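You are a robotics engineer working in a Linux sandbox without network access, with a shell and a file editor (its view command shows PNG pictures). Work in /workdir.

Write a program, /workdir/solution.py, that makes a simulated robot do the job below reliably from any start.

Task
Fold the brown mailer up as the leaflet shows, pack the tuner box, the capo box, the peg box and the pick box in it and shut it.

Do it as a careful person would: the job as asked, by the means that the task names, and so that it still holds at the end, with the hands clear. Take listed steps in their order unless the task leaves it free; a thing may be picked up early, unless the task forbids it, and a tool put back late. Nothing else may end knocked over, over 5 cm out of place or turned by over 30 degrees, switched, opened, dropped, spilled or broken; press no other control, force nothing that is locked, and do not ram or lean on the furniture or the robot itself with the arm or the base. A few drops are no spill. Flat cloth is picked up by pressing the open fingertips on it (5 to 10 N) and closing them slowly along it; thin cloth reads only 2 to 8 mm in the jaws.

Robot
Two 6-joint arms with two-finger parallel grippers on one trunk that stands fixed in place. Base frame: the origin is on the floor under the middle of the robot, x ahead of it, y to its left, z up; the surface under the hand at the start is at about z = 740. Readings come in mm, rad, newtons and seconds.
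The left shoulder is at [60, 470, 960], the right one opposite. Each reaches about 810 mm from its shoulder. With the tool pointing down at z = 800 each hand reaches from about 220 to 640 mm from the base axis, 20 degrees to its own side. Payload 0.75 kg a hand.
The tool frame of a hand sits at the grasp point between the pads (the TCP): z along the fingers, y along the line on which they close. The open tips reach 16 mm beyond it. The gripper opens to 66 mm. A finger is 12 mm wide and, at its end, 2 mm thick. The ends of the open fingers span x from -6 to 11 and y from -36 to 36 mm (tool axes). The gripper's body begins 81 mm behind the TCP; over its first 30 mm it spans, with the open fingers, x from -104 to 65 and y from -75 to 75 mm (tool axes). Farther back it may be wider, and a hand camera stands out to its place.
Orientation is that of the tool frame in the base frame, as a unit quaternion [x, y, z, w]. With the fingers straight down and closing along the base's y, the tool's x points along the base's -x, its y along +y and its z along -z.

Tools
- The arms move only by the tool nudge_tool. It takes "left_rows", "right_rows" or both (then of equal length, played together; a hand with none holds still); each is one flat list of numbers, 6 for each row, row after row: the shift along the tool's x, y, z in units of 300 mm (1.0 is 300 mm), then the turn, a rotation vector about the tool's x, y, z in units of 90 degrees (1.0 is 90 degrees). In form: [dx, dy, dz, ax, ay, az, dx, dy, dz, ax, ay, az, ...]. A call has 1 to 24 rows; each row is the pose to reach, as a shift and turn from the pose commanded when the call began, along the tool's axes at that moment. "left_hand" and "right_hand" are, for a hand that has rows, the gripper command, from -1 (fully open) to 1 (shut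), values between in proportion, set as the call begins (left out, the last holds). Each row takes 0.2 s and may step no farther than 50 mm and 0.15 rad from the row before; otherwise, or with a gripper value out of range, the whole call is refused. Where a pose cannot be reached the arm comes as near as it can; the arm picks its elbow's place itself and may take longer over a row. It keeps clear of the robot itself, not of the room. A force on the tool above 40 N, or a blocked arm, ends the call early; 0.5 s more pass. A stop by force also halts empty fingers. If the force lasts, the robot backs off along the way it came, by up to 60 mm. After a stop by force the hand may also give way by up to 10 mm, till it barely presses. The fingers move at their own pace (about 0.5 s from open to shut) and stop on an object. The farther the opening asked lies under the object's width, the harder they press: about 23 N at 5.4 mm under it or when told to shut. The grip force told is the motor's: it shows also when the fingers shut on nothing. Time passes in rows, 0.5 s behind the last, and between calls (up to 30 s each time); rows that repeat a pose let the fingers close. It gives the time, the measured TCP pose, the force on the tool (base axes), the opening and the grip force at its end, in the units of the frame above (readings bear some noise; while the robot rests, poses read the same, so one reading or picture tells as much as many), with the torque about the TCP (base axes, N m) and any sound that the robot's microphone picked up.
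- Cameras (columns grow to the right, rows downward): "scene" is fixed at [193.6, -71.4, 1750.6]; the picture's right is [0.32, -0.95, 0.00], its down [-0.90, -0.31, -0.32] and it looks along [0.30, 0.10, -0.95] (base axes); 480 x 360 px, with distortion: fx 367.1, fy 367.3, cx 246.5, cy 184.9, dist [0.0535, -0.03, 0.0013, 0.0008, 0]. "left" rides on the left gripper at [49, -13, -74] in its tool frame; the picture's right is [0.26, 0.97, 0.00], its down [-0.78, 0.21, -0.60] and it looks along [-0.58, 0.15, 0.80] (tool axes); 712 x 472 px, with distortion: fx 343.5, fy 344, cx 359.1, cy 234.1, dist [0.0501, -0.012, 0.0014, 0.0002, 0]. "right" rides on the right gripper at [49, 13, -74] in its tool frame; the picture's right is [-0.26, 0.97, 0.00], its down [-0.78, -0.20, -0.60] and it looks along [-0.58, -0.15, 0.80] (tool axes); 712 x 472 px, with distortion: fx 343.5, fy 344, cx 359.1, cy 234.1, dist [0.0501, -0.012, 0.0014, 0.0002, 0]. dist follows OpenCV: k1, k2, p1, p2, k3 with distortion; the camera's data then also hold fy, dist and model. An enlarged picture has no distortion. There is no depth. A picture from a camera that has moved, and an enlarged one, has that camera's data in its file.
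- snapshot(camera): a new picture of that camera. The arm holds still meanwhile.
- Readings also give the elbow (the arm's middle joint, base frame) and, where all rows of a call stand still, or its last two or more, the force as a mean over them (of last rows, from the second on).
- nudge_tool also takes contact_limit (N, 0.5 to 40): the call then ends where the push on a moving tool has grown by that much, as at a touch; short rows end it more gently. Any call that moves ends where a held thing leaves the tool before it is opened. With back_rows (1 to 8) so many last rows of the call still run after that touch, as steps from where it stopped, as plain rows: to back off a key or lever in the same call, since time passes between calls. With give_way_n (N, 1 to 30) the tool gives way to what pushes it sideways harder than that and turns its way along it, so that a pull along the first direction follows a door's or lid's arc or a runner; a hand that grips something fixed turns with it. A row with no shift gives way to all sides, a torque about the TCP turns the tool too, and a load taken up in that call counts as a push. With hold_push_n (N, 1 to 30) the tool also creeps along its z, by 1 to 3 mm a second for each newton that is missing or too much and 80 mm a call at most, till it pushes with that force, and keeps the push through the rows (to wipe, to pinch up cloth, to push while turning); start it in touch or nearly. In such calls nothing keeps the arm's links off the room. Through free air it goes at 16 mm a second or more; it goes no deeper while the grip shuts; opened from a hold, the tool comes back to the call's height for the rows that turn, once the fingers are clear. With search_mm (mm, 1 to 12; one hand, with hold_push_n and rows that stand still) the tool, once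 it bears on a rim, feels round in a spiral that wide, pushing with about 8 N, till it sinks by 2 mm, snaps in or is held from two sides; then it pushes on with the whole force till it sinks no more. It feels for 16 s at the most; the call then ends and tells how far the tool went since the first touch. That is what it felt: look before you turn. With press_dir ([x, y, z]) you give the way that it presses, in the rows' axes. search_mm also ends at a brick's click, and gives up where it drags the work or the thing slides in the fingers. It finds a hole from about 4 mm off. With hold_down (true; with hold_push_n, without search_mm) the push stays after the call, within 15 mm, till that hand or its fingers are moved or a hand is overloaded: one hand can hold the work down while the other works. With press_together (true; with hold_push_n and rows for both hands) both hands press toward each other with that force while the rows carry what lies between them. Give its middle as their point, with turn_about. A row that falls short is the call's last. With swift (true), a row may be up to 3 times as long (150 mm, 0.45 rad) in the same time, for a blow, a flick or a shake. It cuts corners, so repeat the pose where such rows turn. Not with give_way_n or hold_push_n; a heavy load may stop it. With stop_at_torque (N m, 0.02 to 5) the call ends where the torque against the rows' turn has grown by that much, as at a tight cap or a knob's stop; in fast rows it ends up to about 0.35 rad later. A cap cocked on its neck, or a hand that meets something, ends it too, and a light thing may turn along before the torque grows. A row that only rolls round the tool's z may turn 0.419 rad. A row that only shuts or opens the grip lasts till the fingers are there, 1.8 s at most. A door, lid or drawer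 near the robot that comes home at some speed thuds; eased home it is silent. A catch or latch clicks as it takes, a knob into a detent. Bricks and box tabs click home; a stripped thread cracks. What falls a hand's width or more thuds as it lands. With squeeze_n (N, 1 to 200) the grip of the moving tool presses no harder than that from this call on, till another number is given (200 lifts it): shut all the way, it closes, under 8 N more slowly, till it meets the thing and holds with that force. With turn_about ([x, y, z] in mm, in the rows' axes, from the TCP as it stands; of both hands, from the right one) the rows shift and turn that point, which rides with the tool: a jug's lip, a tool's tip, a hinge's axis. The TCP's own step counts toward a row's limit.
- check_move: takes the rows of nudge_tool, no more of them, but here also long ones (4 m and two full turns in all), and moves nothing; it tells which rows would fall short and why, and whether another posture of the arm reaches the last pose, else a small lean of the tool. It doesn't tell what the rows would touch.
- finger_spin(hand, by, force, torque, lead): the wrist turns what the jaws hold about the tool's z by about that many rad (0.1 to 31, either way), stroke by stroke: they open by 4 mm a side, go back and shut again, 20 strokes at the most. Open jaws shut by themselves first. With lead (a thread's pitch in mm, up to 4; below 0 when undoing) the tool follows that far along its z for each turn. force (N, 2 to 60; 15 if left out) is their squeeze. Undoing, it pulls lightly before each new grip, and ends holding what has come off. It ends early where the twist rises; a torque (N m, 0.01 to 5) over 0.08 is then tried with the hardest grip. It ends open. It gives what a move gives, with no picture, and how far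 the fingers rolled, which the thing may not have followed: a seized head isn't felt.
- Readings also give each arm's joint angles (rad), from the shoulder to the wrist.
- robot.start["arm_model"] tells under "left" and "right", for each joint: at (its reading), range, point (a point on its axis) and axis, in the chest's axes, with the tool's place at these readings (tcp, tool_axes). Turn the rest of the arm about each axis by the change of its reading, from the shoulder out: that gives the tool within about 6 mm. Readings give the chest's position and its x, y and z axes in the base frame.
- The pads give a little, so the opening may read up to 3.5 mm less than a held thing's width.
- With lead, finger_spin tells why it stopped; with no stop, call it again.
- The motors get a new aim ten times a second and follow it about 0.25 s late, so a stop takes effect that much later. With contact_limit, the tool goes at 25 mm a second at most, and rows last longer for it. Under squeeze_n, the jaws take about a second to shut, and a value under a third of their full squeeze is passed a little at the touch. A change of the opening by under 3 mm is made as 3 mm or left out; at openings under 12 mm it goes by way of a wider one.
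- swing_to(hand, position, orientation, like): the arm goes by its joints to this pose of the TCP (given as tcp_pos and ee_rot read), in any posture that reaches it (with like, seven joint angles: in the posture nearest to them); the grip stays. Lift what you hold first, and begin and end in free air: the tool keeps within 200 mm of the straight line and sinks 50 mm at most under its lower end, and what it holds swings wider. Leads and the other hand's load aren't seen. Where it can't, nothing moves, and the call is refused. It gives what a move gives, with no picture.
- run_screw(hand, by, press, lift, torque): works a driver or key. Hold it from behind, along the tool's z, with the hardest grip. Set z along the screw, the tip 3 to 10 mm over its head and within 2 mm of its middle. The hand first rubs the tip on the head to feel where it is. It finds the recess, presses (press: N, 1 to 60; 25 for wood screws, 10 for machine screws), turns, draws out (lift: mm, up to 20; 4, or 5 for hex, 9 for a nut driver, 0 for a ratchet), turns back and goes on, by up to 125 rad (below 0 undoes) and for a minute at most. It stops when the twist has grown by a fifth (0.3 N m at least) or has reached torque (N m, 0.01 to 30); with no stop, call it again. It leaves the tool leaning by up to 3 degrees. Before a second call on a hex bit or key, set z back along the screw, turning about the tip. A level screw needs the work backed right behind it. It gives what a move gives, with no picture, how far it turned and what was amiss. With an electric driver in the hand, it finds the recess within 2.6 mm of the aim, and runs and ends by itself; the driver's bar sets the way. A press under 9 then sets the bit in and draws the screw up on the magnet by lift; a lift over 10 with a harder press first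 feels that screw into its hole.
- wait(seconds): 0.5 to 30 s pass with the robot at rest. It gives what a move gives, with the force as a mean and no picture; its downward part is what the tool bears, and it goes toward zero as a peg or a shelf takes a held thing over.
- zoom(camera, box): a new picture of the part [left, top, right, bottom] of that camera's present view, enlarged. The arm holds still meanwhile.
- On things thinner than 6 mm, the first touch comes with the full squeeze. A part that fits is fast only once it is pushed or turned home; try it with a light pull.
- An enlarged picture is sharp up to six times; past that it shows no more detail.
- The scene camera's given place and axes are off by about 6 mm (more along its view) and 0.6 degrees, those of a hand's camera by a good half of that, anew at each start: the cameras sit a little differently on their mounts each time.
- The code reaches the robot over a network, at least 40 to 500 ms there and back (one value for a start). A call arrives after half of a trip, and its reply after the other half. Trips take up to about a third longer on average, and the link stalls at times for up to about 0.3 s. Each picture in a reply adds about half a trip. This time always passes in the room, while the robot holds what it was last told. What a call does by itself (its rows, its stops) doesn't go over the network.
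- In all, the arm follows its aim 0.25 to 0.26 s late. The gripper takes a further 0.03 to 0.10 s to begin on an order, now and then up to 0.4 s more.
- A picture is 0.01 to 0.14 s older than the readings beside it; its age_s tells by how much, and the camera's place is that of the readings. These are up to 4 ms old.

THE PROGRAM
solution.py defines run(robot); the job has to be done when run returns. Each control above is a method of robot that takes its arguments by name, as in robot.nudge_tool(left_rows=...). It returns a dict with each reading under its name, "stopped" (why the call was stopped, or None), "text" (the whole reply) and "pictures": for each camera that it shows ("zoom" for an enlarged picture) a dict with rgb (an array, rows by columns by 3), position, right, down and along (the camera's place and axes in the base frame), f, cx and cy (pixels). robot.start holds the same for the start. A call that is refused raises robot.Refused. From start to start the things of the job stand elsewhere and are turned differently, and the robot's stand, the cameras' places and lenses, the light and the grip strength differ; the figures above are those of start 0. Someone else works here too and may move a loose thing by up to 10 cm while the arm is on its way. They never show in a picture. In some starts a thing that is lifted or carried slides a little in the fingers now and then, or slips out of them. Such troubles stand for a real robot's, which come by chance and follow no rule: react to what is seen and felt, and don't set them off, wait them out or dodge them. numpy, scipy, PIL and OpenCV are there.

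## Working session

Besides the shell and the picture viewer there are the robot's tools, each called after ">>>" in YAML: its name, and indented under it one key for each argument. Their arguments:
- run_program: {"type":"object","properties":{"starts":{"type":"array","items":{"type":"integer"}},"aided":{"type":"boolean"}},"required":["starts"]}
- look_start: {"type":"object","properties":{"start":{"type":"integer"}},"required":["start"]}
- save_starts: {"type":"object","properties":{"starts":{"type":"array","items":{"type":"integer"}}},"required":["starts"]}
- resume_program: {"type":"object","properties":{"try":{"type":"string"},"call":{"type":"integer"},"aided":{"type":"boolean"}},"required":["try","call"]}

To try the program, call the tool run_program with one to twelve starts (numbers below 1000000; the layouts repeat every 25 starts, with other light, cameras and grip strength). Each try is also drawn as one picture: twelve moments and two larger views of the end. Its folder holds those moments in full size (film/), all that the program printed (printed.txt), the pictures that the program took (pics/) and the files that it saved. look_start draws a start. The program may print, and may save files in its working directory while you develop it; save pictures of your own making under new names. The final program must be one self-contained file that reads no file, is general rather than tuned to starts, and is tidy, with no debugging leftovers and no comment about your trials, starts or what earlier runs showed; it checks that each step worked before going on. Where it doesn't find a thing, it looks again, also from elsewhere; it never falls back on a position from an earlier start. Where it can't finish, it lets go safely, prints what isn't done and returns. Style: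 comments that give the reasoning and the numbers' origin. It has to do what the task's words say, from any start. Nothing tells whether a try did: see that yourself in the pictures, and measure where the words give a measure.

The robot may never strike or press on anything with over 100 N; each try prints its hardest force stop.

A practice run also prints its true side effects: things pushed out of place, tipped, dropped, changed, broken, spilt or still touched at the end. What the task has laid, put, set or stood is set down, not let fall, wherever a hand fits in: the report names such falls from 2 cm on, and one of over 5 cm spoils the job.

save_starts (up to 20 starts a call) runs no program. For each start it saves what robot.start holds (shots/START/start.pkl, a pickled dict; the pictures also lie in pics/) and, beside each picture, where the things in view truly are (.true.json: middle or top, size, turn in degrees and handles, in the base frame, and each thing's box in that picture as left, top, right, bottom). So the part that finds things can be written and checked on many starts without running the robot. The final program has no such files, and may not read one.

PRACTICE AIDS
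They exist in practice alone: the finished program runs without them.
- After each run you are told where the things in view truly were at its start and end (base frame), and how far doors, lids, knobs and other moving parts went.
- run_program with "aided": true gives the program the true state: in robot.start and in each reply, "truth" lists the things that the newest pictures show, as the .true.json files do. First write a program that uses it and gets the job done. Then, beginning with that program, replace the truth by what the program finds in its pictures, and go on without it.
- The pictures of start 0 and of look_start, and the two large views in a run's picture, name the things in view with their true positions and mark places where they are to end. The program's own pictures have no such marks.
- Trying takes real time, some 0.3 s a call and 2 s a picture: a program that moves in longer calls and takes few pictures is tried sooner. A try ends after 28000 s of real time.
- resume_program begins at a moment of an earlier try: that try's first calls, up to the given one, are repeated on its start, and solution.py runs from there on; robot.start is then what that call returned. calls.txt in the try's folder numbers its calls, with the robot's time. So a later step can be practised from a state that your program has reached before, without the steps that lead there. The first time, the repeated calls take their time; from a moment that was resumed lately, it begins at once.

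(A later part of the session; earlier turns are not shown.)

```bash
cd /workdir; ls; wc -l w/src/*.py; cat w/go.sh; cat w/src/i_lid.py
```

```text
pics
runs
shots
solution.py
start0
w
   67 w/src/a_geom.py
  327 w/src/b_arm.py
   93 w/src/c_model.py
  213 w/src/d_see.py
  190 w/src/e_look.py
  257 w/src/f_fold.py
  199 w/src/g_sides.py
  258 w/src/h_boxes.py
  155 w/src/i_lid.py
   91 w/src/j_job.py
 1850 total
#!/bin/bash
# go.sh [args of drive]
cat > /workdir/solution.py <<EOF
import sys
sys.path.insert(0,'/workdir/w')
from col import *
def run(robot):
    drive(robot${1:+,$1})
EOF
from h_boxes import *
# --------------------------------------------------------------------------
# The lid. Nothing latches it: it is held by its flap and wings pressing on
# the walls. So they are creased no farther than needed, and stay springy.
# --------------------------------------------------------------------------


LEAN=[24]
class Closer(Packer):

    def shift_tray(self, goal):
        """Slide the erected mailer by its side walls."""
        R, start = leaning(4, 9, -V), self.mailer
        v = OUTER_V - 4

        def poses(*steps):
            return {s: [mailer.tcp(s, (ALONG, v, z), R, TIP) for mailer, z in steps] for s in HAND}

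        self.mailer = start.but(**goal)
        self.swing(poses((start, 125), (start, 38), (self.mailer, 38)), jaws=dict.fromkeys(HAND, 40))
        self.move(poses((start, 38)), step=14)
        self.grip(dict.fromkeys(HAND, SHUT), squeeze_n=200)
        self.note(LEFT, 'walls'); self.note(RIGHT, 'walls')
        self.move(poses((self.mailer, 38)), step=6)
        self.grip(dict.fromkeys(HAND, 30))
        self.move(poses((self.mailer, 110)), step=16)

    def crease_flap(self):
        """Take the flap between the jaws and turn it about its crease, which puts no force on the lid."""
        R = frame(-U * cos(52) - V * sin(52), -UP)

        def pose(flap, short=0, push=NO_PUSH):
            return self.mailer.but(flap=flap).riding(LEFT, 'flap', (FLAP_U + 12, 50), R, TIP + [0, 0, short], push)

        turn = [pose(a, 0, -4 * UP) for a in np.linspace(0, 100, 9)]
        self.swing({LEFT: [pose(0, 85), *turn]}, jaws={LEFT: 36})
        self.move({LEFT: [pose(0)]}, step=14)
        self.grip({LEFT: SHUT}, squeeze_n=200)
        self.note(LEFT, 'gripped')
        if not 1 < self.arm[LEFT].width < 6:
            raise Trouble('the fingers missed the flap')
        self.mailer['flap'] = 100
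        self.move({LEFT: turn}, step=8)
        self.note(LEFT, 'turned')
        self.mailer['flap'] = 48
        self.move({LEFT: [pose(a) for a in (82, 65, 48)]}, turn=0.1)
        self.grip({LEFT: 22})
        self.move({LEFT: [pose(48, 70)]}, step=16)

    def on_wing(self, side, wing, lid, down=0, short=0, toe=8):
        """The jaws astride a wing from above, toed in to keep the two hands apart."""
        toe, slant = toe * wing / 92, np.interp(wing, (0, 45), (8, 30))
        R = frame(-(U * cos(slant) + V * sin(slant)) * cos(toe) + UP * sin(toe), -UP)
        state = self.mailer.but(wingL=wing, wingR=wing, lid=lid)
        return state.riding(side, 'wing', (LID_U + 73, WING_V + 34), R, TIP + [0, 0, short], -down * UP)

    def tuck_wings(self):
        """Grip both wings, fold them, and lower the lid by them till they are between the side walls."""
        def both(*steps):
            return {side: [self.on_wing(side, *step) for step in steps] for side in HAND}

        def lowering(wing, last):
            angles = np.linspace(lid, last, 6)
            return [(wing, a, down) for a, down in zip(angles, np.interp(angles, (0, 13, 26, 40), (3.5, 2.5, 1.7, 1.3)))]

        rest, lid = min(self.mailer['wingL'], self.mailer['wingR']), self.mailer['lid']
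        crease = lowering(0, 74)
        lift = [(0, a, 0) for a in np.linspace(74, 0, 7)]
        fold = [(wing, 0, 2) for wing in np.linspace(rest, 93, 7)]
        lower = lowering(93, 52)
        self.swing({side: [moved(way[0], self.mailer.axes() @ [0, 45 * side, 25]), *way]
                    for side, way in both((rest, lid), *crease, *lift, *fold, *lower).items()}, jaws=dict.fromkeys(HAND, 30))
        self.move(both((rest, lid)), step=14)
        self.grip(dict.fromkeys(HAND, SHUT), squeeze_n=200)
        self.note(LEFT, 'gripped'); self.note(RIGHT, 'gripped')
        if not all(1 < arm.width < 6 for arm in self.arm.values()):
            raise Trouble('the fingers missed a wing')
        for steps in (crease, lift, fold, lower):
            self.mailer.update(wingL=steps[-1][0], wingR=steps[-1][0], lid=steps[-1][1])
            self.move(both(*steps), step=6, turn=0.06)
            self.note(LEFT, 'wings'); self.note(RIGHT, 'wings')
            if steps is crease:
                self.robot.wait(seconds=8); self.overview(); self.note(LEFT, 'waited')
        # Let go at once, the lid would snap back so far that the wings jump out.
        self.mailer.update(wingL=88, wingR=88, lid=44)
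        self.move(both((88, 44, 0.5, 0, 5)), step=4)
        self.note(LEFT, 'eased'); self.note(RIGHT, 'eased')
        self.grip(dict.fromkeys(HAND, 11))
        self.note(LEFT, 'opened')
        self.move({side: [way[0], moved(way[0], self.mailer.axes() @ [0, 70 * side, 20])]
                   for side, way in both((88, 44, 0, 48, 5)).items()}, step=12)
        self.note(LEFT, 'off')

    def on_panel(self, panel, flat, **folds):
        """A point on the outside of a panel, and the way to push there, in the mailer's axes."""
        folds = dict(self.mailer, x=0, y=0, yaw=0, **folds)
        at = spot(panel, np.array([*flat, -CARD / 2]), **folds)
        return at, spot(panel, np.array([*flat, 1 - CARD / 2]), **folds) - at

    def tuck_flap(self):
        """The right fingertips, planted behind the mailer, keep it from sliding. Of the left
        ones, one folds the flap in and the other presses the lid down behind it."""
        width, v = 38, -54
        front, rear = (finger(width + 2, which) - [6.5, 0, 0] for which in (1, -1))

        def axes(tilt):
            return frame((U * sin(tilt) - UP * cos(tilt)) * cos(LEAN[0]) - V * sin(LEAN[0]), -U * cos(tilt) - UP * sin(tilt))

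        def straddle(lid, flap, tilt, back=0, down=0, up=0):
            at, _ = self.on_panel('flap', (FLAP_U + 34, v), lid=lid, flap=flap)
            return self.at(LEFT, at + up * UP, axes(tilt), front, back * U - down * UP)

        def pressing(lid, tilt, bear, up=0):
            at, inward = self.on_panel('lid', (LID_U + 68, v), lid=lid)
            return self.at(LEFT, at + up * UP, axes(tilt), finger(47, -1) - [6.5, 0, 0], bear * inward)

        def planted(lean):
            return [self.at(RIGHT, (WALL_U + 9 + back, 64 + out, z), leaning(45, lean, 0.25 * U - V), push=-f * UP)
                    for back, out, z, f in ((14, 45, 55, 0), (6, 6, 12, 0), (1, 0, 3, 0), (0, 0, 3, 11))]

        plant = self.first_in_reach(RIGHT, map(planted, (-24, -21, -18, -14)))
        lid, flap = self.mailer['lid'], self.mailer['flap']
        fold = [straddle(lid, flap, 28), straddle(44, 62, 28, 0.8, 1.3), straddle(46, 80, 28, 2, 1.8),
                straddle(48, 100, 20, 2.5, 2), straddle(48, 117, 12, 2.2, 2.5)]
        # Friction makes the two tips a firm grip on the corner, so the hand has to turn with the lid.
        entry = [straddle(a, 117, a - 36, 0.5, 3) for a in (55, 62, 69)]
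        self.swing({RIGHT: plant, LEFT: [straddle(lid, flap, 28, up=60), *fold, *entry]}, jaws={RIGHT: SHUT, LEFT: width})
        self.move({RIGHT: plant[1:], LEFT: [straddle(lid, flap, 28, up=12)]})
        self.note(RIGHT, 'planted')
        for steps, state in ((fold, (48, 117)), (entry, (69, 117))):
            self.mailer.update(lid=state[0], flap=state[1])
            self.move({LEFT: steps}, step=5)
            self.note(LEFT, 'flap', front); self.note(RIGHT, 'stop')
        self.mailer.update(lid=72, flap=100)
        self.move({LEFT: [pressing(70, 22, 4), pressing(72, 4, 4)]}, step=4, jaws={LEFT: 45})
        self.note(LEFT, 'in', rear)
        self.mailer.update(lid=90, flap=89)
        self.move({LEFT: [pressing(a, 0, 6) for a in (78, 86)]}, step=4)
        self.note(LEFT, 'down', rear)
        self.move({LEFT: [pressing(86, 0, 0, up) for up in (0, 10, 60)], RIGHT: [moved(plant[-1], 0), plant[1], plant[0]]}, step=8)
        self.note(LEFT, 'off')

    def press_lid(self):
        """Press the lid home near its front edge. Returns how high it then stands there."""
        R, (at, _) = leaning(25, 0, -V), self.on_panel('lid', (FLAP_U - 16, 0), lid=90)
        way = [self.at(LEFT, at + z * UP, R, push=-f * UP) for z, f in ((70, 0), (14, 0), (4, 3), (0, 10))]
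        self.swing({LEFT: way}, jaws={LEFT: SHUT})
        self.move({LEFT: way[1:]}, step=8)
        self.note(LEFT, 'pressed')
        self.robot.wait(seconds=8)
        proud = self.tip_at(LEFT)[2] - at[2]
        self.mailer.update(lid=90, flap=90)
        self.move({LEFT: [moved(way[-1], 0), way[1], way[0]]}, step=8)
        self.note(LEFT, 'off')
        return proud
```

```bash
cd /workdir; cat w/src/j_job.py; cat w/src/b_arm.py
```

```text
from i_lid import *
# --------------------------------------------------------------------------
# The job, step by step.
# --------------------------------------------------------------------------
FOR_SIDES = dict(x=398.0, y=0.0, yaw=0.0)
FOR_LID = dict(x=445.0, y=-15.0, yaw=0.0)


class Job(Closer):

    def is_at(self, goal, x=5, y=10, yaw=3):
        return all(abs(self.mailer[k] - goal[k]) < most for k, most in zip(POSE, (x, y, yaw)))

    def get_ready(self):
        self.park()
        self.calibrate()

    def place_blank(self):
        for _ in range(5):
            self.mailer = self.look_for_blank()[0]
            if self.is_at(FOR_FRONT):
                return
            self.slide(FOR_FRONT)
            self.park()
        raise Trouble('the flat mailer could not be slid into reach')

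    def make_back(self):
        self.fold_back()
        self.park()
        self.mailer['front'] = 85
        self.track(x=15, y=15, yaw=8, back=8)

    def place_for_sides(self):
        for _ in range(3):
            if self.is_at(FOR_SIDES, 12, 15, 4):
                return
            self.slide(FOR_SIDES)
            self.park()
            self.track(x=10, y=10, yaw=5, back=4)

    def make_ears(self):
        for side in (RIGHT, LEFT):
            self.pin(-side)
            self.fold_ears(side)
            self.park(side)
            self.unpin(-side)
            self.park(-side)
            self.track(front=6, back=8)

    def make_side(self, side):
        self.pin(-side)
        self.crease_inner_wall(side)
        if side == LEFT:
            self.stand_walls(side)
        self.raise_side(side)
        self.roll_side(side)
        self.park(side)
        self.mailer.update({'back': 89, 'front': 88, 'top' + TAG[side]: 83, 'inner' + TAG[side]: 97,
                            'frontear' + TAG[side]: 90, 'backear' + TAG[side]: 90})
        self.track(x=12, y=12, yaw=5)

    def make_left(self):
        self.make_side(LEFT)

    def make_right(self):
        self.make_side(RIGHT)

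    def place_for_lid(self):
        self.track()
        self.shift_tray(FOR_LID)
        self.park()
        self.track()

    def make_flap(self):
        self.crease_flap()
        self.park(LEFT)
        self.track(flap=10, lid=3)

    def make_wings(self):
        self.tuck_wings()
        self.park()
        self.track(x=8, lid=10, flap=5)

    def shut(self):
        self.tuck_flap()
        self.park()
        self.track(x=8)


STEPS = ['get_ready', 'clear_table', 'place_blank', 'fold_front', 'make_back', 'place_for_sides', 'make_ears', 'make_left',
         'make_right', 'pack', 'place_for_lid', 'make_flap', 'make_wings', 'shut']
from a_geom import *
# --------------------------------------------------------------------------
# Kinematics. Link lengths and ranges are those of robot.start["arm_model"];
# its third joint never moves and is left out.
# --------------------------------------------------------------------------
LOW = np.array([-3.054, -1.815, 0.035, -3.054, -1.832, -3.054])
HIGH = np.array([3.054, 1.222, 3.107, 3.054, 2.199, 3.054])
WRIST_DOWN = np.array([0, 0, 0, 0, 1.5, 0])      # picks the unflipped wrist
DOWN = frame(-UP, [0, 1, 0])

# A joint stops short of its aim by its friction (rad), and sags by its load
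# (rad per mm of lever). Both are added to every command, which brings the
# fingertips from about 8 mm to about 1.5 mm of the wanted path.
FRICTION = np.array([2.7, 11.5, 6.5, 2.5, 2.5, 2.5]) * 1e-3
SAG = np.array([0, 38, 24, 25, 25, 0]) * 1e-6
# Stiffness of the joints (N mm per rad), from the force read against their lag.
STIFFNESS = np.array([65, 200, 190, 15, 45, 10]) * 1e3
NO_PUSH = np.zeros(3)


def shoulder(side):
    return np.array([60.0, 470.0 * side, 960.0])


def chain(side, q):
    """Points on the joint axes, the axes, and the pose of the TCP."""
    s, top = -side, shoulder(side)
    waist = rot_z(s * q[0])
    upper = waist @ rot_y(q[1])
    fore = upper @ rot_y(q[2])
    rolled = fore @ rot_z(s * q[3])
    tool = rolled @ rot_y(q[4]) @ rot_z(s * q[5])
    elbow = top + upper @ [60, 0, 300]
    wrist = elbow + 300 * fore[:, 2]
    points = np.array([top, top, elbow, elbow, wrist, wrist])
    axes = np.array([s * UP, waist[:, 1], waist[:, 1], s * fore[:, 2], rolled[:, 1], s * tool[:, 2]])
    return points, axes, wrist + 200 * tool[:, 2], tool


def forward(side, q):
    return chain(side, q)[2:]


def postures(side, p, R):
    """Both wrist postures that give the pose, with the elbow up."""
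    s, w = -side, p - 200 * R[:, 2] - shoulder(side)
    upper, bend = np.hypot(60, 300), np.arctan2(60, 300)
    c = (w @ w - upper ** 2 - 300 ** 2) / (600 * upper)
    if abs(c) > 1:
        return []
    e = np.arccos(c)
    q0 = np.arctan2(w[1], w[0])
    q1 = np.arctan2(np.hypot(w[0], w[1]), w[2]) - np.arctan2(300 * np.sin(e), upper + 300 * c) - bend
    M = (rot_z(q0) @ rot_y(q1 + e + bend)).T @ R
    q3, q4, q5 = np.arctan2(M[1, 2], M[0, 2]), np.arccos(np.clip(M[2, 2], -1, 1)), np.arctan2(M[2, 1], -M[2, 0])
    return [np.array([s * q0, q1, e + bend, s * q3, q4, s * q5]),
            np.array([s * q0, q1, e + bend, wrap(s * q3 + np.pi), -q4, wrap(s * q5 + np.pi)])]


def lead(side, q, push=NO_PUSH):
    """How far the command has to lead the joints to bear the arm's weight and push (N) with the fingertips."""
    points, axes, tcp, tool = chain(side, q)
    load = np.array([tcp, points[4], tcp, tcp, tcp, tcp])
    return (SAG * np.cross(axes, load - points)[:, 2]
            + np.cross(axes, tcp + 16 * tool[:, 2] - points) @ push / STIFFNESS)


def joint_line(start, end, count=60):
    """Joints turning evenly, but the two rolls wait while the wrist is stretched: there a pose doesn't tell them apart."""
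    line = np.linspace(start, end, count)
    progress = np.r_[0, np.cumsum(np.clip(np.abs(line[1:, 4]) - 0.2, 1e-3, 0.3))]
    line[:, [3, 5]] = start[[3, 5]] + np.outer(progress / progress[-1], (end - start)[[3, 5]])
    return line


def paced(lines):
    """Rows along these joint lines. A row may step 50 mm and 0.15 rad; a third of that is left for the friction term."""
    rows = 0
    for side, line in lines.items():
        poses = [forward(side, q) for q in line]
        rows = np.maximum(rows, [max(np.linalg.norm(a[0] - b[0]) / 32, np.linalg.norm(rotvec(a[1].T @ b[1])) / 0.11, jump / 0.2)
                                 for a, b, jump in zip(poses, poses[1:], np.abs(np.diff(line, axis=0)).max(1))])
    rows = np.r_[0, np.cumsum(rows + 1e-6)]
    at = np.linspace(0, rows[-1], 2 + int(rows[-1]))[1:]
    return {side: [(q, NO_PUSH) for q in interp1d(rows, line, axis=0)(at)] for side, line in lines.items()}


# What calibration finds for an arm, and how large each part may be: joint zeros
# (rad), the shoulder's place (mm) and lean (rad), the camera's place and turn.
ERROR_SPREAD = np.array([0.02, 0.01, 0.015, 0.05, 0.04, 0.05, 3, 3, 3, 0.007, 0.007,
                         3, 3, 3, 0.005, 0.005, 0.005])


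Pose = namedtuple('Pose', 'p R push', defaults=[NO_PUSH])
PARKED = {side: Pose(np.array([290.0, 390.0 * side, 1010.0]), DOWN) for side in HAND}
ASIDE = {side: Pose(np.array([140.0, 700.0 * side, 1000.0]), rot_z(1.0 * side) @ DOWN) for side in HAND}


def between(a, b, t):
    a, b = Pose(*a), Pose(*b)
    return Pose(a.p + t * (b.p - a.p), a.R @ rot(t * rotvec(a.R.T @ b.R)), a.push + t * (b.push - a.push))


def steps_between(a, b, step, turn):
    """Rows needed at `step` mm, `turn` rad and 6 N a row."""
    a, b = Pose(*a), Pose(*b)
    return 1 + int(max(np.linalg.norm(b.p - a.p) / step, np.linalg.norm(rotvec(a.R.T @ b.R)) / turn,
                       np.linalg.norm(b.push - a.push) / 6))


def moved(pose, by, push=NO_PUSH):
    return Pose(pose[0] + by, pose[1], push)


def withdrawn(pose, by):
    """The pose drawn back along the fingers."""
    return moved(pose, -by * pose[1][:, 2])


class Arm:
    """One arm: its readings, its last command and its calibration."""

    def __init__(self, side, start):
        self.side, self.name = side, HAND[side]
        self.errors = np.zeros(len(ERROR_SPREAD))
        self.read(start)
        self.wanted = self.q.copy()             # what the joints should read
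        self.push = NO_PUSH
        self.command = self.q + lead(side, self.q)
        self.in_step = False                    # is `command` known exactly?
        picture = start['pictures'][self.name]
        p, R = forward(side, self.q)
        view = np.column_stack([picture['right'], picture['down'], picture['along']])
        self.mount = R.T @ (picture['position'] - p), Rotation.from_matrix(R.T @ view).as_matrix()

    def read(self, reply):
        """Take the readings; the TCP reading refines the rounded joint angles."""
        q = np.delete(np.array(reply[self.name + '_joint angles']), 2)
        p = np.array(reply[self.name + '_tcp_pos'])
        R = Rotation.from_quat(reply[self.name + '_ee_rot']).as_matrix()
        points, axes, tcp, tool = chain(self.side, q)
        J = np.vstack([np.cross(axes, tcp - points).T, 100 * axes.T, 30 * np.eye(6)])
        miss = np.r_[p - tcp, 100 * rotvec(R @ tool.T), np.zeros(6)]
        self.q = q + np.linalg.lstsq(J, miss, rcond=None)[0]
        self.width, self.squeeze = reply[self.name + '_width'], reply[self.name + '_grip_force']
        self.force = np.array(reply[self.name + '_wrist_force'])

    def pose(self, q=None, errors=None):
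        """Where the TCP truly is at these joint readings (by default the present ones)."""
        errors = self.errors if errors is None else errors
        p, R = forward(self.side, (self.q if q is None else q) + errors[:6])
        lean, top = rot([*errors[9:11], 0]), shoulder(self.side)
        return lean @ (p - top) + top + errors[6:9], lean @ R

    def aim(self):
        """Where the TCP was last sent."""
        return Pose(*self.pose(self.wanted), self.push)

    def postures(self, pose):
        """All joint readings within range that put the TCP at a true pose."""
        lean, top = rot([*self.errors[9:11], 0]).T, shoulder(self.side)
        found = postures(self.side, lean @ (pose[0] - top - self.errors[6:9]) + top, lean @ pose[1])
        found = [q - self.errors[:6] for q in found]
        return [q for q in found if (q > LOW + 0.03).all() and (q < HIGH - 0.03).all()]

    def joints_for(self, pose, near=WRIST_DOWN):
        """The posture nearest to `near`, or None if the pose is out of reach."""
        return min(self.postures(pose), key=lambda q: np.abs(q - near).sum(), default=None)

    def follow(self, q, pose):
        """The joints at a pose close to that of q."""
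        found = self.joints_for(pose, q)
        if found is None or np.abs(found - q).max() > 1:
            raise Trouble('the %s hand cannot reach %s' % (self.name, np.round(pose[0])))
        return found

    def can_follow(self, q, way):
        """Can the arm go straight through these poses, when it is at the first with the joints q?"""
        try:
            for a, b in zip(way, way[1:]):
                for t in np.linspace(0, 1, 1 + steps_between(a, b, 15, 0.07))[1:]:
                    q = self.follow(q, between(a, b, t))
        except Trouble:
            return False
        return True

    def posture_for(self, way):
        """The nearest posture at the first pose from which the arm can follow all the others, or None."""
        starts = sorted(self.postures(way[0]), key=lambda q: np.abs(q - self.wanted).sum() + abs(q[3]))
        return next((q for q in starts if self.can_follow(q, way)), None)

    def camera(self, picture, q=None, errors=None):
        """The picture with its camera put where it truly was."""
        errors = self.errors if errors is None else errors
        p, R = self.pose(q, errors)
        view = R @ rot(errors[14:]) @ self.mount[1]
        return dict(picture, position=p + R @ (self.mount[0] + errors[11:14]),
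                    right=view[:, 0], down=view[:, 1], along=view[:, 2])


class Arms:
    """Moves both arms along true paths. A `ways` maps a side to its poses."""

    def __init__(self, robot):
        self.robot = robot
        self.arm = {side: Arm(side, robot.start) for side in HAND}
        self.heard = []
        # A scene camera that stands far to one side looks through that arm's parking place.
        eye = robot.start['pictures']['scene']['position']
        self.parking = {side: ASIDE[side] if eye[1] * side > 400 else PARKED[side] for side in HAND}

    def take(self, reply):
        for arm in self.arm.values():
            arm.read(reply)
        self.heard += re.findall(r'\w+', ' '.join(re.findall(r'heard: (.*)', reply['text'])))
        return reply

    def synchronise(self, arm):
        """Rows count from the last command, which is never reported; swing_to sets it outright."""
        p, R = forward(arm.side, arm.command)
        try:
            self.take(self.robot.swing_to(hand=arm.name, position=p.tolist(), orientation=Rotation.from_matrix(R).as_quat().tolist(),
                                          like=np.insert(arm.command, 2, 0).tolist()))
            arm.in_step = True
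        except self.robot.Refused:
            arm.in_step = False

    def send(self, paths, **options):
        """Run paths of (joints, push), one entry a row. Returns the rows done and why it stopped, or None."""
        count = max(len(path) for path in paths.values())
        plans = {}
        for side, path in paths.items():
            path = [(self.arm[side].wanted, self.arm[side].push), *path, *[path[-1]] * (count + 2 - len(path))]
            aims = np.array([q + lead(side, q, push) for q, push in path])
            way = np.clip(np.diff(aims, axis=0) / 3e-4, -1, 1)
            way[-2] = way[-3]                   # push till the joints are there, then relax
            plans[side] = [(*step, aim + FRICTION * w) for step, aim, w in zip(path[1:], aims[1:], way)]
        for part in np.array_split(np.arange(count + 2), (count + 25) // 24):
            for side, plan in plans.items():
                arm = self.arm[side]
                p0, R0 = forward(side, arm.command)
                poses = [forward(side, plan[i][2]) for i in part]
                rows = [np.r_[R0.T @ (p - p0) / 300, rotvec(R0.T @ R) / (np.pi / 2)] for p, R in poses]
                options[arm.name + '_rows'] = np.concatenate(rows).tolist()
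            reply = self.take(self.robot.nudge_tool(**options))
            stopped = reply['stopped'] or ('out of reach' in reply['text'] and 'a row fell short')
            if stopped:
                for arm in self.arm.values():   # a stop drops the commands of both arms
                    arm.wanted, arm.push, arm.command = arm.q, NO_PUSH, arm.q + lead(arm.side, arm.q)
                for arm in self.arm.values():
                    self.synchronise(arm)
                row = re.search(r'row (\d+)', stopped)
                return part[0] + (int(row.group(1)) - 1 if row else 0), stopped
            for side, plan in plans.items():
                self.arm[side].wanted, self.arm[side].push, self.arm[side].command = plan[part[-1]]
        return count, None

    def play(self, paths, jaws=None, **options):
        """Like send, but goes on after a force stop that happens on the path.

        The force read includes up to 20 N of joint friction, so a firm press can trip the limit."""
        for side, width in (jaws or {}).items():
            options[HAND[side] + '_hand'] = float(np.clip(1 - width / 33, -1, 1))
        holding = {side: [(arm.wanted, arm.push)] for side, arm in self.arm.items() if arm.push.any()}
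        for _ in range(3):
            done, stopped = self.send(paths, **options)
            if not stopped:
                return
            paths = {side: path[max(0, min(done - 1, len(path) - 1)):] for side, path in {**holding, **paths}.items()}
            off = max(np.linalg.norm(forward(side, path[0][0])[0] - forward(side, self.arm[side].q)[0]) for side, path in paths.items())
            if 'left the tool' in stopped and off < 25:
                continue                        # a panel that springs away from the jaws counts as lost, too
            if 'force' not in stopped or off > 15 or not holding and not any(path[0][1].any() for path in paths.values()):
                break
            paths = {side: [(path[0][0], 0.4 * path[0][1])] + [(q, 0.85 * push) for q, push in path] for side, path in paths.items()}
        raise Trouble('the move was stopped: ' + stopped)

    def move(self, ways, step=10.0, turn=0.07, **options):
        """Go straight through the poses, `step` mm and `turn` rad a row at most."""
        now = {side: self.arm[side].aim() for side in ways}
        paths = {side: [(self.arm[side].wanted, self.arm[side].push)] for side in ways}
        for k in range(max(len(way) for way in ways.values())):
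            goal = {side: way[min(k, len(way) - 1)] for side, way in ways.items()}
            n = max(steps_between(now[side], goal[side], step, turn) for side in ways)
            for side, path in paths.items():
                for t in np.arange(1, n + 1) / n:
                    pose = between(now[side], goal[side], t)
                    path.append((self.arm[side].follow(path[-1][0], pose), pose.push))
            now = goal
        self.play({side: path[1:] for side, path in paths.items()}, **options)

    def free_line(self, arm, goal):
        return joint_line(arm.wanted, goal)

    def first_in_reach(self, side, ways):
        for way in ways:
            if self.arm[side].posture_for(way) is not None:
                break
        return way

    def swing(self, ways, **options):
        """Go through free air to the first pose of each way, in a posture that allows the rest of it."""
        goals = {side: self.arm[side].posture_for(way) for side, way in ways.items()}
        for side, q in goals.items():
            if q is None:
                raise Trouble('the %s hand cannot work at %s' % (HAND[side], np.round(ways[side][0][0])))
        # With the wrist stretched, the robot's own solver may lose a row; it is then tried anew from there.
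        for tries_left in (3, 2, 1, 0):
            try:
                self.play(paced({side: self.free_line(self.arm[side], q) for side, q in goals.items()}), **options)
                break
            except Trouble as trouble:
                if not tries_left or 'fell short' not in str(trouble):
                    raise
        for side, q in goals.items():
            arm = self.arm[side]
            if not arm.in_step or np.abs(arm.q - q).max() > 0.5:
                self.synchronise(arm)

    def grip(self, jaws, **options):
        """Set the openings (mm) and give the fingers time to get there."""
        self.play({side: [(self.arm[side].wanted, self.arm[side].push)] * 3 for side in jaws}, jaws, **options)

    def park(self, *sides):
        """Take the hands up and out of the scene camera's view of the work."""
        self.swing({side: [self.parking[side]] for side in sides or HAND})
```

```bash
cd /workdir; cat w/src/a_geom.py w/src/c_model.py w/src/f_fold.py
```

```text
import re
from collections import namedtuple

import numpy as np
import cv2
from scipy.interpolate import interp1d
from scipy.ndimage import map_coordinates
from scipy.optimize import least_squares
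from scipy.spatial.transform import Rotation

# --------------------------------------------------------------------------
# Small geometry helpers. Lengths are in mm throughout.
# --------------------------------------------------------------------------
TABLE = 740.0                          # height of the table top, from the task
UP = np.array([0.0, 0.0, 1.0])
MIRROR = np.diag([1.0, -1.0, 1.0])
LEFT, RIGHT = 1, -1                    # a side is the sign of y
HAND = {LEFT: 'left', RIGHT: 'right'}


class Trouble(Exception):
    """A step could not be done; the text says which."""


def sin(deg):
    return np.sin(np.radians(deg))


def cos(deg):
    return np.cos(np.radians(deg))


def unit(v):
    v = np.asarray(v, float)
    return v / np.linalg.norm(v)


def rot(v):
    """Rotation matrix of a rotation vector."""
    return cv2.Rodrigues(np.asarray(v, float))[0]


def rotvec(R):
    return Rotation.from_matrix(R).as_rotvec()


def rot_y(a):
    c, s = np.cos(a), np.sin(a)
    return np.array([[c, 0, s], [0, 1, 0], [-s, 0, c]])


def rot_z(a):
    c, s = np.cos(a), np.sin(a)
    return np.array([[c, -s, 0], [s, c, 0], [0, 0, 1]])


def wrap(a):
    return (a + np.pi) % (2 * np.pi) - np.pi


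def frame(z, y):
    """Tool axes with the fingers along z, closing as nearly along y as can be."""
    z = unit(z)
    y = unit(y - z * np.dot(y, z))
    return np.column_stack([np.cross(y, z), y, z])


from b_arm import *
# --------------------------------------------------------------------------
# The mailer. Its own axes: origin in the middle of the floor panel, u toward
# the lid, v to the left, z up from the table. The outlines were measured on
# pictures of the flat blank. A fold angle is 0 when flat, 90 when made.
# --------------------------------------------------------------------------
CARD = 3.0                     # thickness
HINGE_Z = CARD / 2             # creases lie in the card's middle plane
WALL_U = 55.5                  # creases of the front and back wall
EAR_V, OUTER_V, TOP_V, INNER_V, EDGE_V = 90.0, 93.3, 150.4, 157.0, 211.3
LID_U, FLAP_U, WING_V = 112.3, 218.5, 82.1
TAG = {LEFT: 'L', RIGHT: 'R'}


def make_panels():
    """name -> (parent, point on the crease, crease axis, flat outline)."""
    def flip(points, su, sv):
        return [(su * u, sv * v) for u, v in points]

    def strip(u0, u1, v0, v1):
        return [(-u0, v0), (u0, v0), (u1, v1), (-u1, v1)]

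    notch = [(-112 + 11 * sin(a), 11 * cos(a)) for a in range(0, 181, 45)]
    flap = [(FLAP_U, 76.8), (249.5, 76.8), (259.5, 74.1), (266.8, 66.8), (269.5, 56.8)]
    ear = [(58.8, EAR_V), (58.8, 137), (62, 140.2), (94.5, 140.2), (108, 116), (110.5, EAR_V)]
    wing = [(114.8, WING_V), (118, 95), (128, 108), (143, 120), (160, 129.2), (196, 129.2), (212.5, WING_V)]
    panels = {
        'floor': (None, None, None, strip(WALL_U, WALL_U, -OUTER_V, OUTER_V)),
        'front': ('floor', (-WALL_U, 0), (0, 1),
                  [(-WALL_U, -EAR_V), (-WALL_U, EAR_V), (-112, EAR_V)] + notch + [(-112, -EAR_V)]),
        'back': ('floor', (WALL_U, 0), (0, -1), [(WALL_U, -EAR_V), (WALL_U, EAR_V), (LID_U, EAR_V), (LID_U, -EAR_V)]),
        'lid': ('back', (LID_U, 0), (0, -1), [(LID_U, -WING_V), (LID_U, WING_V), (FLAP_U, WING_V), (FLAP_U, -WING_V)]),
        'flap': ('lid', (FLAP_U, 0), (0, -1), flap + flip(flap[::-1], 1, -1)),
    }
    for s, t in TAG.items():
        panels['backear' + t] = ('back', (0, EAR_V * s), (s, 0), flip(ear, 1, s))
        panels['frontear' + t] = ('front', (0, EAR_V * s), (s, 0), flip(ear, -1, s))
        panels['outer' + t] = ('floor', (0, OUTER_V * s), (s, 0), strip(56.5, 56.5, OUTER_V * s, TOP_V * s))
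        panels['top' + t] = ('outer' + t, (0, TOP_V * s), (s, 0), strip(53, 52.6, TOP_V * s, INNER_V * s))
        panels['inner' + t] = ('top' + t, (0, INNER_V * s), (s, 0), strip(52.6, 49.6, INNER_V * s, EDGE_V * s))
        panels['wing' + t] = ('lid', (0, WING_V * s), (s, 0), flip(wing, 1, s))
    return panels


PANELS = make_panels()


class Mailer(dict):
    """The mailer's state: x, y (mm) and yaw (degrees) of its floor, how far the floor is
    tipped up about its front crease, and every fold angle."""

    def __missing__(self, name):
        return 0.0

    def but(self, **changes):
        return Mailer(self, **changes)

    def axes(self):
        return rot_z(np.radians(self['yaw'])) @ rot_y(-np.radians(self['tipped']))

    def point(self, uvz):
        front = np.array([self['x'] - WALL_U * cos(self['yaw']), self['y'] - WALL_U * sin(self['yaw']), TABLE])
        return (np.asarray(uvz, float) + [WALL_U, 0, 0]) @ self.axes().T + front

    def local(self, p):
        return (p - self.point([0, 0, 0])) @ self.axes()

    def placed(self):
        """name -> (R, t) that take flat coordinates, z from the middle plane, to the room."""
        out = {'floor': (self.axes(), self.point([0, 0, HINGE_Z]))}
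        for name, (parent, at, axis, _) in PANELS.items():
            if parent:
                R, t = out[parent]
                fold, at = rot(np.radians(self[name]) * np.array([*axis, 0.0])), np.array([*at, 0.0])
                out[name] = R @ fold, t + R @ (at - fold @ at)
        return out

    def tcp(self, side, uvz, R, tip, push=NO_PUSH):
        """The TCP pose that puts the tool point `tip` at uvz.

        All is given as for the left hand, and mirrored for the right one."""
        p = np.asarray(uvz, float) - R @ tip
        if side == RIGHT:
            p, R, push = MIRROR @ p, MIRROR @ R @ MIRROR, MIRROR @ push
        return Pose(self.point(p), self.axes() @ R, self.axes() @ push)

    def riding(self, side, panel, uv, R, tip, push=NO_PUSH):
        """Like tcp, but the place and R are given on a panel of the flat blank and fold with it."""
        turn, shift = self.placed()[panel + TAG[side] * (panel not in PANELS)]
        flip = np.eye(3) if side == LEFT else MIRROR
        return Pose(turn @ flip @ (np.array([*uv, 0.0]) - R @ tip) + shift, turn @ flip @ R @ flip, push)


from e_look import *
# --------------------------------------------------------------------------
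# Folding. Poses are given in the mailer's axes as for the left hand.
# --------------------------------------------------------------------------
U, V = np.array([1.0, 0, 0]), np.array([0, 1.0, 0])
OPEN, SHUT = 66.0, 0.0
TIP = np.array([2.5, 0, 16])           # the shut fingertips, in the tool's axes
SLIDING = 0.5                          # friction of card on the table
LEVEL, PRESS = -2.5, -13 * UP          # the jaws' tilt with one tip on the card, one on the table
FOR_FRONT = dict(x=342.0, y=72.0, yaw=-8.0)
FOR_BACK = dict(x=345.0, y=55.0, yaw=2.0)


def finger(width, which=1):
    """The inner edge of one fingertip, in the tool's axes."""
    return TIP + [0, which * width / 2, 0]


def leaning(out, back=0.0, jaws=V):
    """Fingers down, the wrist leaning `out` degrees to the hand's side and `back` toward the robot."""
    return frame([sin(back) / cos(back), -sin(out) / cos(out), -1], jaws)


def spot(panel, flat, **angles):
    """Where a point of the flat blank gets to at these fold angles, in the mailer's axes."""
    R, t = Mailer(angles).placed()[panel]
    return R @ flat + t - TABLE * UP


class Folder(Eyes):

    def at(self, side, uvz, R, tip=TIP, push=NO_PUSH):
        return self.mailer.tcp(side, uvz, R, tip, np.asarray(push, float))

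    def slide(self, goal):
        """Drag the mailer with a fingertip each side; they grip it better than the table does."""
        R, press = leaning(30), 4.0
        self.swing({s: [self.at(s, (0, 122, 70), R)] for s in HAND}, jaws={s: SHUT for s in HAND})
        self.move({s: [self.at(s, (0, 122, z), R, push=-f * UP) for z, f in ((10, 0), (CARD, 0), (CARD, press))] for s in HAND})
        start, ways = self.mailer, {s: [] for s in HAND}
        for t in np.linspace(0, 1, 6):
            self.mailer = start.but(**{k: start[k] + t * (goal[k] - start[k]) for k in POSE})
            for s in HAND:
                ways[s].append(self.at(s, (0, 122, CARD), R, push=-press * UP))
        for s, way in ways.items():
            steps = np.diff([pose.p for pose in way], axis=0)
            ways[s] = [Pose(p, R, push + SLIDING * press * step / (np.linalg.norm(step) + 0.1))
                       for (p, R, push), step in zip(way, [steps[0], *steps])]
        self.move(ways, step=8)
        R = leaning(30)
        self.move({s: [self.at(s, (0, 122, z), R) for z in (CARD, 10, 70)] for s in HAND})

    def track(self, **spread):
        sight = self.mailer_view()
        self.mailer = refine([sight], self.mailer, dict(dict(x=5, y=5, yaw=3), **spread), (12, 8, 5, 3, 3))
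        return sight

    def shift(self, by):
        """The mailer has been dragged this far along its own axes."""
        x, y, _ = self.mailer.point(by)
        self.mailer = self.mailer.but(x=x, y=y)

    def note(self, side, tag='', tip=TIP):
        pass

    def hold(self, side, u, v, out=45, force=7):
        """Pin the mailer down with shut fingertips."""
        R = leaning(out)
        self.swing({side: [self.at(side, (u, v, 50), R)]}, jaws={side: SHUT})
        self.move({side: [self.at(side, (u, v, z), R, push=-f * UP) for z, f in ((10, 0), (CARD + 1, 0), (CARD + 1, force))]})

    def lift_off(self, side, by=50):
        p, R, _ = self.arm[side].aim()
        self.move({side: [(p, R), (p + 12 * UP, R), (p + by * UP, R)]})

    def tip_at(self, side, tip=TIP):
        """Where a tool point is, in the mailer's axes as for the left hand."""
        p, R = self.arm[side].pose()
        return self.mailer.local(p + R @ (tip * [1, side, 1])) * [1, side, 1]

    def tip_aimed(self, side):
        p, R, _ = self.arm[side].aim()
        return self.mailer.local(p + R @ TIP) * [1, side, 1]

    def pinch_pose(self, side, pinned, out, tilt, width, push=NO_PUSH, roll=1, back=0):
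        """The inner fingertip at `pinned`, the outer one farther out and `tilt` degrees up."""
        jaws = out * cos(tilt) + UP * sin(tilt)
        R = frame((out * sin(tilt) - UP * cos(tilt)) * cos(back) + U * sin(back), roll * jaws)
        return self.at(side, pinned + jaws * (width + 2) / 2, R, push=push)

    def take_edge(self, side, crease, out, r, roll, back, most):
        """One fingertip pressed down just behind a flat panel's crease, the other against its cut edge.

        Returns where the first one is. `most` is the tilt that the hand has to be able to reach from there."""
        pinned, wide, snug = np.array([*crease, CARD]) - 5 * out, r + 9, r + 3

        def pose(by, tilt, width, push=NO_PUSH):
            return self.pinch_pose(side, pinned + by, out, tilt, width, push, roll, back)

        way = [pose(z * UP, -4, wide, -f * UP) for z, f in ((80, 0), (10, 0), (1.5, 0), (1.5, 2.5))]
        self.swing({side: way + [pose(0, most, wide - 20)]}, jaws={side: wide})
        self.move({side: way[1:]})
        self.note(side, 'down')
        # Under a firm press the tips can't slide, so the edge is sought first, 4 mm beyond where it should be.
        felt = self.tip_at(side)[2] - self.tip_aimed(side)[2]
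        self.move({side: [pose((1.5 + felt) * UP - by * out, -4, width, -UP - 0.4 * by * out) for by, width in ((0, wide), (4, snug), (4, snug))]},
                  step=3, jaws={side: snug}, squeeze_n=8.5)
        self.note(side, 'at edge')
        pinned += out * ((self.tip_at(side) - pinned) @ out - self.arm[side].width / 2 - 1)
        self.move({side: [pose(0, LEVEL, snug, PRESS - 2 * out)]})
        self.note(side, 'pressed')
        return pinned

    def raise_panel(self, side, crease, out, r, angle=0, roll=1, stages=5):
        """Work a panel up until it stands between the shut jaws of one hand."""
        arm, level, press = self.arm[side], LEVEL, PRESS

        def tilt(first, last, width, push, **options):
            steps = np.linspace(first, last, 2 + int(abs(last - first) / 8))[1:]
            self.move({side: [self.pinch_pose(side, pinned, out, t, width, push, roll) for t in steps]}, **options)

        pinned = self.take_edge(side, crease, out, r, roll, 0, 54)
        for _ in range(stages):
            self.grip({side: r - 12 if angle < 8 else SHUT}, squeeze_n=8.5 if angle < 28 else 14)
            self.grip({side: r - 12 if angle < 8 else SHUT})
            self.note(side, 'pinched')
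            width = arm.width
            if width < 35:
                break
            if width > r - 6:
                pinned = pinned + out * ((self.tip_at(side) - pinned) @ out - width / 2 - 1)
            tilt(level, 54, width, press - 3 * out, turn=0.05)
            self.note(side, 'up')
            if arm.width < (r - 14 if angle < 8 else 1):
                return False
            width = arm.width
            tilt(54, 25, width, 0.8 * press, turn=0.05)
            tilt(25, level, min(width + 8, OPEN), 0.8 * press, jaws={side: min(width + 8, OPEN)})
            self.move({side: [self.arm[side].aim()._replace(push=press)]})
            self.note(side, 'level')
            angle += 18
        else:
            return True
        pinned = pinned + out * ((self.tip_at(side) - pinned) @ out - CARD / 2 - 1)
        self.move({side: [self.pinch_pose(side, pinned, out, level, CARD, 0.5 * press, roll)]}, squeeze_n=200, step=4)
        self.note(side, 'shut')
        return True

    def fork_pose(self, side, crease, out, angle, r=10, push=NO_PUSH, roll=-1, mailer=None):
        """The jaws astride a panel that stands at this angle, their tips r from its crease."""
        radial = out * cos(angle) + UP * sin(angle)
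        R = frame(-radial, roll * (out * sin(angle) - UP * cos(angle)))
        return (mailer or self.mailer).tcp(side, np.array([*crease, HINGE_Z]) + r * radial, R, TIP, np.array(push, float))

    def lid_grip(self, mailer, push=NO_PUSH, short=0, pitch=0, tip=TIP, at=(WALL_U + 88, 72)):
        """The right hand astride the side edge of the lid, near its crease."""
        R = frame(-(V * cos(26) + U * sin(26)) * cos(pitch) - UP * sin(pitch), UP)
        return mailer.riding(RIGHT, 'lid', at, R, tip + [0, 0, short], mailer.axes() @ push)

    def fold_front(self):
        if not self.raise_panel(LEFT, (-WALL_U, 60), -U, 56.5, roll=-1):
            raise Trouble('front')
        self.shift((self.tip_at(LEFT)[0] + WALL_U) * U)
        self.mailer['front'] = 86
        self.overfold_front()

    def overfold_front(self, most=153):
        """The right hand pins the floor; the left one's outer finger presses the wall down toward it."""
        width, R = 34, frame(-UP, U)
        outer = finger(width + 2, -1)

        def pose(angle, push=0, r=42):
            flat = np.array([-WALL_U - r, 60, -CARD / 2])
            at = spot('front', flat, front=angle)
            return self.at(LEFT, at, R, outer, push * (spot('front', flat + UP, front=angle) - at))

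        self.hold(RIGHT, 22, 50, 35, 9)
        self.note(RIGHT, 'pinned')
        self.move({LEFT: [pose(86, 0, 6), pose(86)]}, jaws={LEFT: width})
        self.note(LEFT, 'outside', outer)
        self.mailer['front'] = most
        self.move({LEFT: [pose(a, f) for a, f in ((95, 1.5), (110, 2.5), (125, 3), (138, 4), (most, 6))]}, step=7)
        self.note(LEFT, 'over', outer)
        high = self.tip_at(LEFT, outer)[2] - self.tip_aimed(LEFT)[2]
        self.move({LEFT: [pose(most, np.clip(6 + high, 5, 10))]})
        self.note(LEFT, 'over', outer)
        self.robot.wait(seconds=8)
        self.mailer['front'] = 92
        self.move({LEFT: [pose(a) for a in (140, 122, 104, 84)]})
        self.note(LEFT, 'back', outer)
        self.move({LEFT: [self.fork_pose(LEFT, (-WALL_U, 60), -U, 90, r) for r in (40, 5)]})
        self.grip({LEFT: SHUT}, squeeze_n=200)
        self.note(LEFT, 'gripped')
        self.lift_off(RIGHT)

    def fold_back(self):
        self.shift((self.tip_at(LEFT)[0] + WALL_U) * U)
        at, start = self.tip_at(LEFT), self.mailer

        def fork(angle, lift=0, push=NO_PUSH, r=0):
            p, R, push = self.fork_pose(LEFT, at[:2], -U, angle, at[2] - HINGE_Z + r, push)
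            return Pose(p + lift * UP, R, push)

        def scoop(v):
            return self.lid_grip(start, pitch=36, tip=finger(50, -1) - [0, 5, 0], at=(WALL_U + 88 + (v - 72) * 0.3, v))

        def carry(pitch, push=NO_PUSH, **state):
            self.mailer = start.but(**state)
            return self.lid_grip(self.mailer, push, pitch=pitch, tip=finger(50, -1) + [0, 1.5, 0], at=(WALL_U + 88, 68))

        self.move({LEFT: [fork(90), fork(92, 60, UP)]}, step=6)
        self.note(LEFT, 'lifted')
        p, R, _ = scoop(145)
        self.swing({RIGHT: [(p + 70 * UP, R)] + [self.lid_grip(start.but(back=a)) for a in (30, 60, 90, 120)]}, jaws={RIGHT: 50})
        self.move({RIGHT: [scoop(145), scoop(100)]}, step=6)
        self.note(RIGHT, 'under', finger(50, -1))
        self.move({LEFT: [fork(86)], RIGHT: [carry(10, tipped=19)]}, step=5, turn=0.05)
        self.note(RIGHT, 'carried', finger(50, -1))
        self.grip({LEFT: 34})
        self.move({LEFT: [fork(88, r=80)]})
        R = leaning(8, 27, -V)
        self.swing({LEFT: [start.tcp(LEFT, (15, -10, z), R, TIP) for z in (110, 0)]}, jaws={LEFT: SHUT})
        self.move({LEFT: [start.tcp(LEFT, (15, -10, 30), R, TIP)]})
        self.note(LEFT, 'over')
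        for tipped, back, force in ((12, 15, 5), (6, 30, 7), (0, 48, 9)):
            way = {RIGHT: [carry(6, 2 * UP, tipped=tipped, back=back)],
                   LEFT: [start.tcp(LEFT, (15, -10, CARD + 72 * sin(tipped)), R, TIP, -force * UP)]}
            self.move(way, step=4)
            self.note(LEFT, 'break'); self.note(RIGHT, 'break', finger(50, -1))
        self.mailer = start.but(back=56)
        self.move({RIGHT: [self.lid_grip(self.mailer)]}, step=8, jaws={RIGHT: SHUT}, squeeze_n=200)
        self.note(RIGHT, 'gripped')
        if not 1 < self.arm[RIGHT].width < 6:
            raise Trouble('lid missed')
        for a, f in ((66, 1), (76, 2), (86, 4), (96, 6)):
            self.mailer = start.but(back=a)
            self.move({RIGHT: [self.lid_grip(self.mailer, np.array([-2.5, 1, -f]))],
                       LEFT: [start.tcp(LEFT, (15, -10, CARD), R, TIP, np.array([1, -1, -9]))]}, step=6, turn=0.05)
            self.note(RIGHT, 'up')
        drag = np.array([-2, 0, -6])
        self.move({RIGHT: [self.lid_grip(self.mailer, drag)],
                   LEFT: [start.tcp(LEFT, at, R, TIP) for at in ((15, -10, CARD), (11, -10, 15), (-20, 20, 120))]})
        self.park(LEFT)
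        self.note(RIGHT, 'alone')
        for back in (106, 116, 126, 136, 146):
            t = min(1, (back - 96) / 30)
            self.mailer = start.but(back=back, **{k: start[k] + t * (FOR_BACK[k] - start[k]) for k in POSE})
            self.move({RIGHT: [self.lid_grip(self.mailer, drag, pitch=(106 - back) / 5)]}, step=6, turn=0.05)
            self.note(RIGHT, 'drag')
        self.robot.wait(seconds=8)
        self.note(RIGHT, 'held')
        self.move({RIGHT: [self.lid_grip(self.mailer.but(back=a), drag * (a - 85) / 50) for a in (130, 115, 100, 87)]})
        self.note(RIGHT, 'back')
        self.mailer['back'] = 86
        self.grip({RIGHT: 30})
        self.move({RIGHT: [self.lid_grip(self.mailer, short=75)]})
        self.note(RIGHT, 'off')
```

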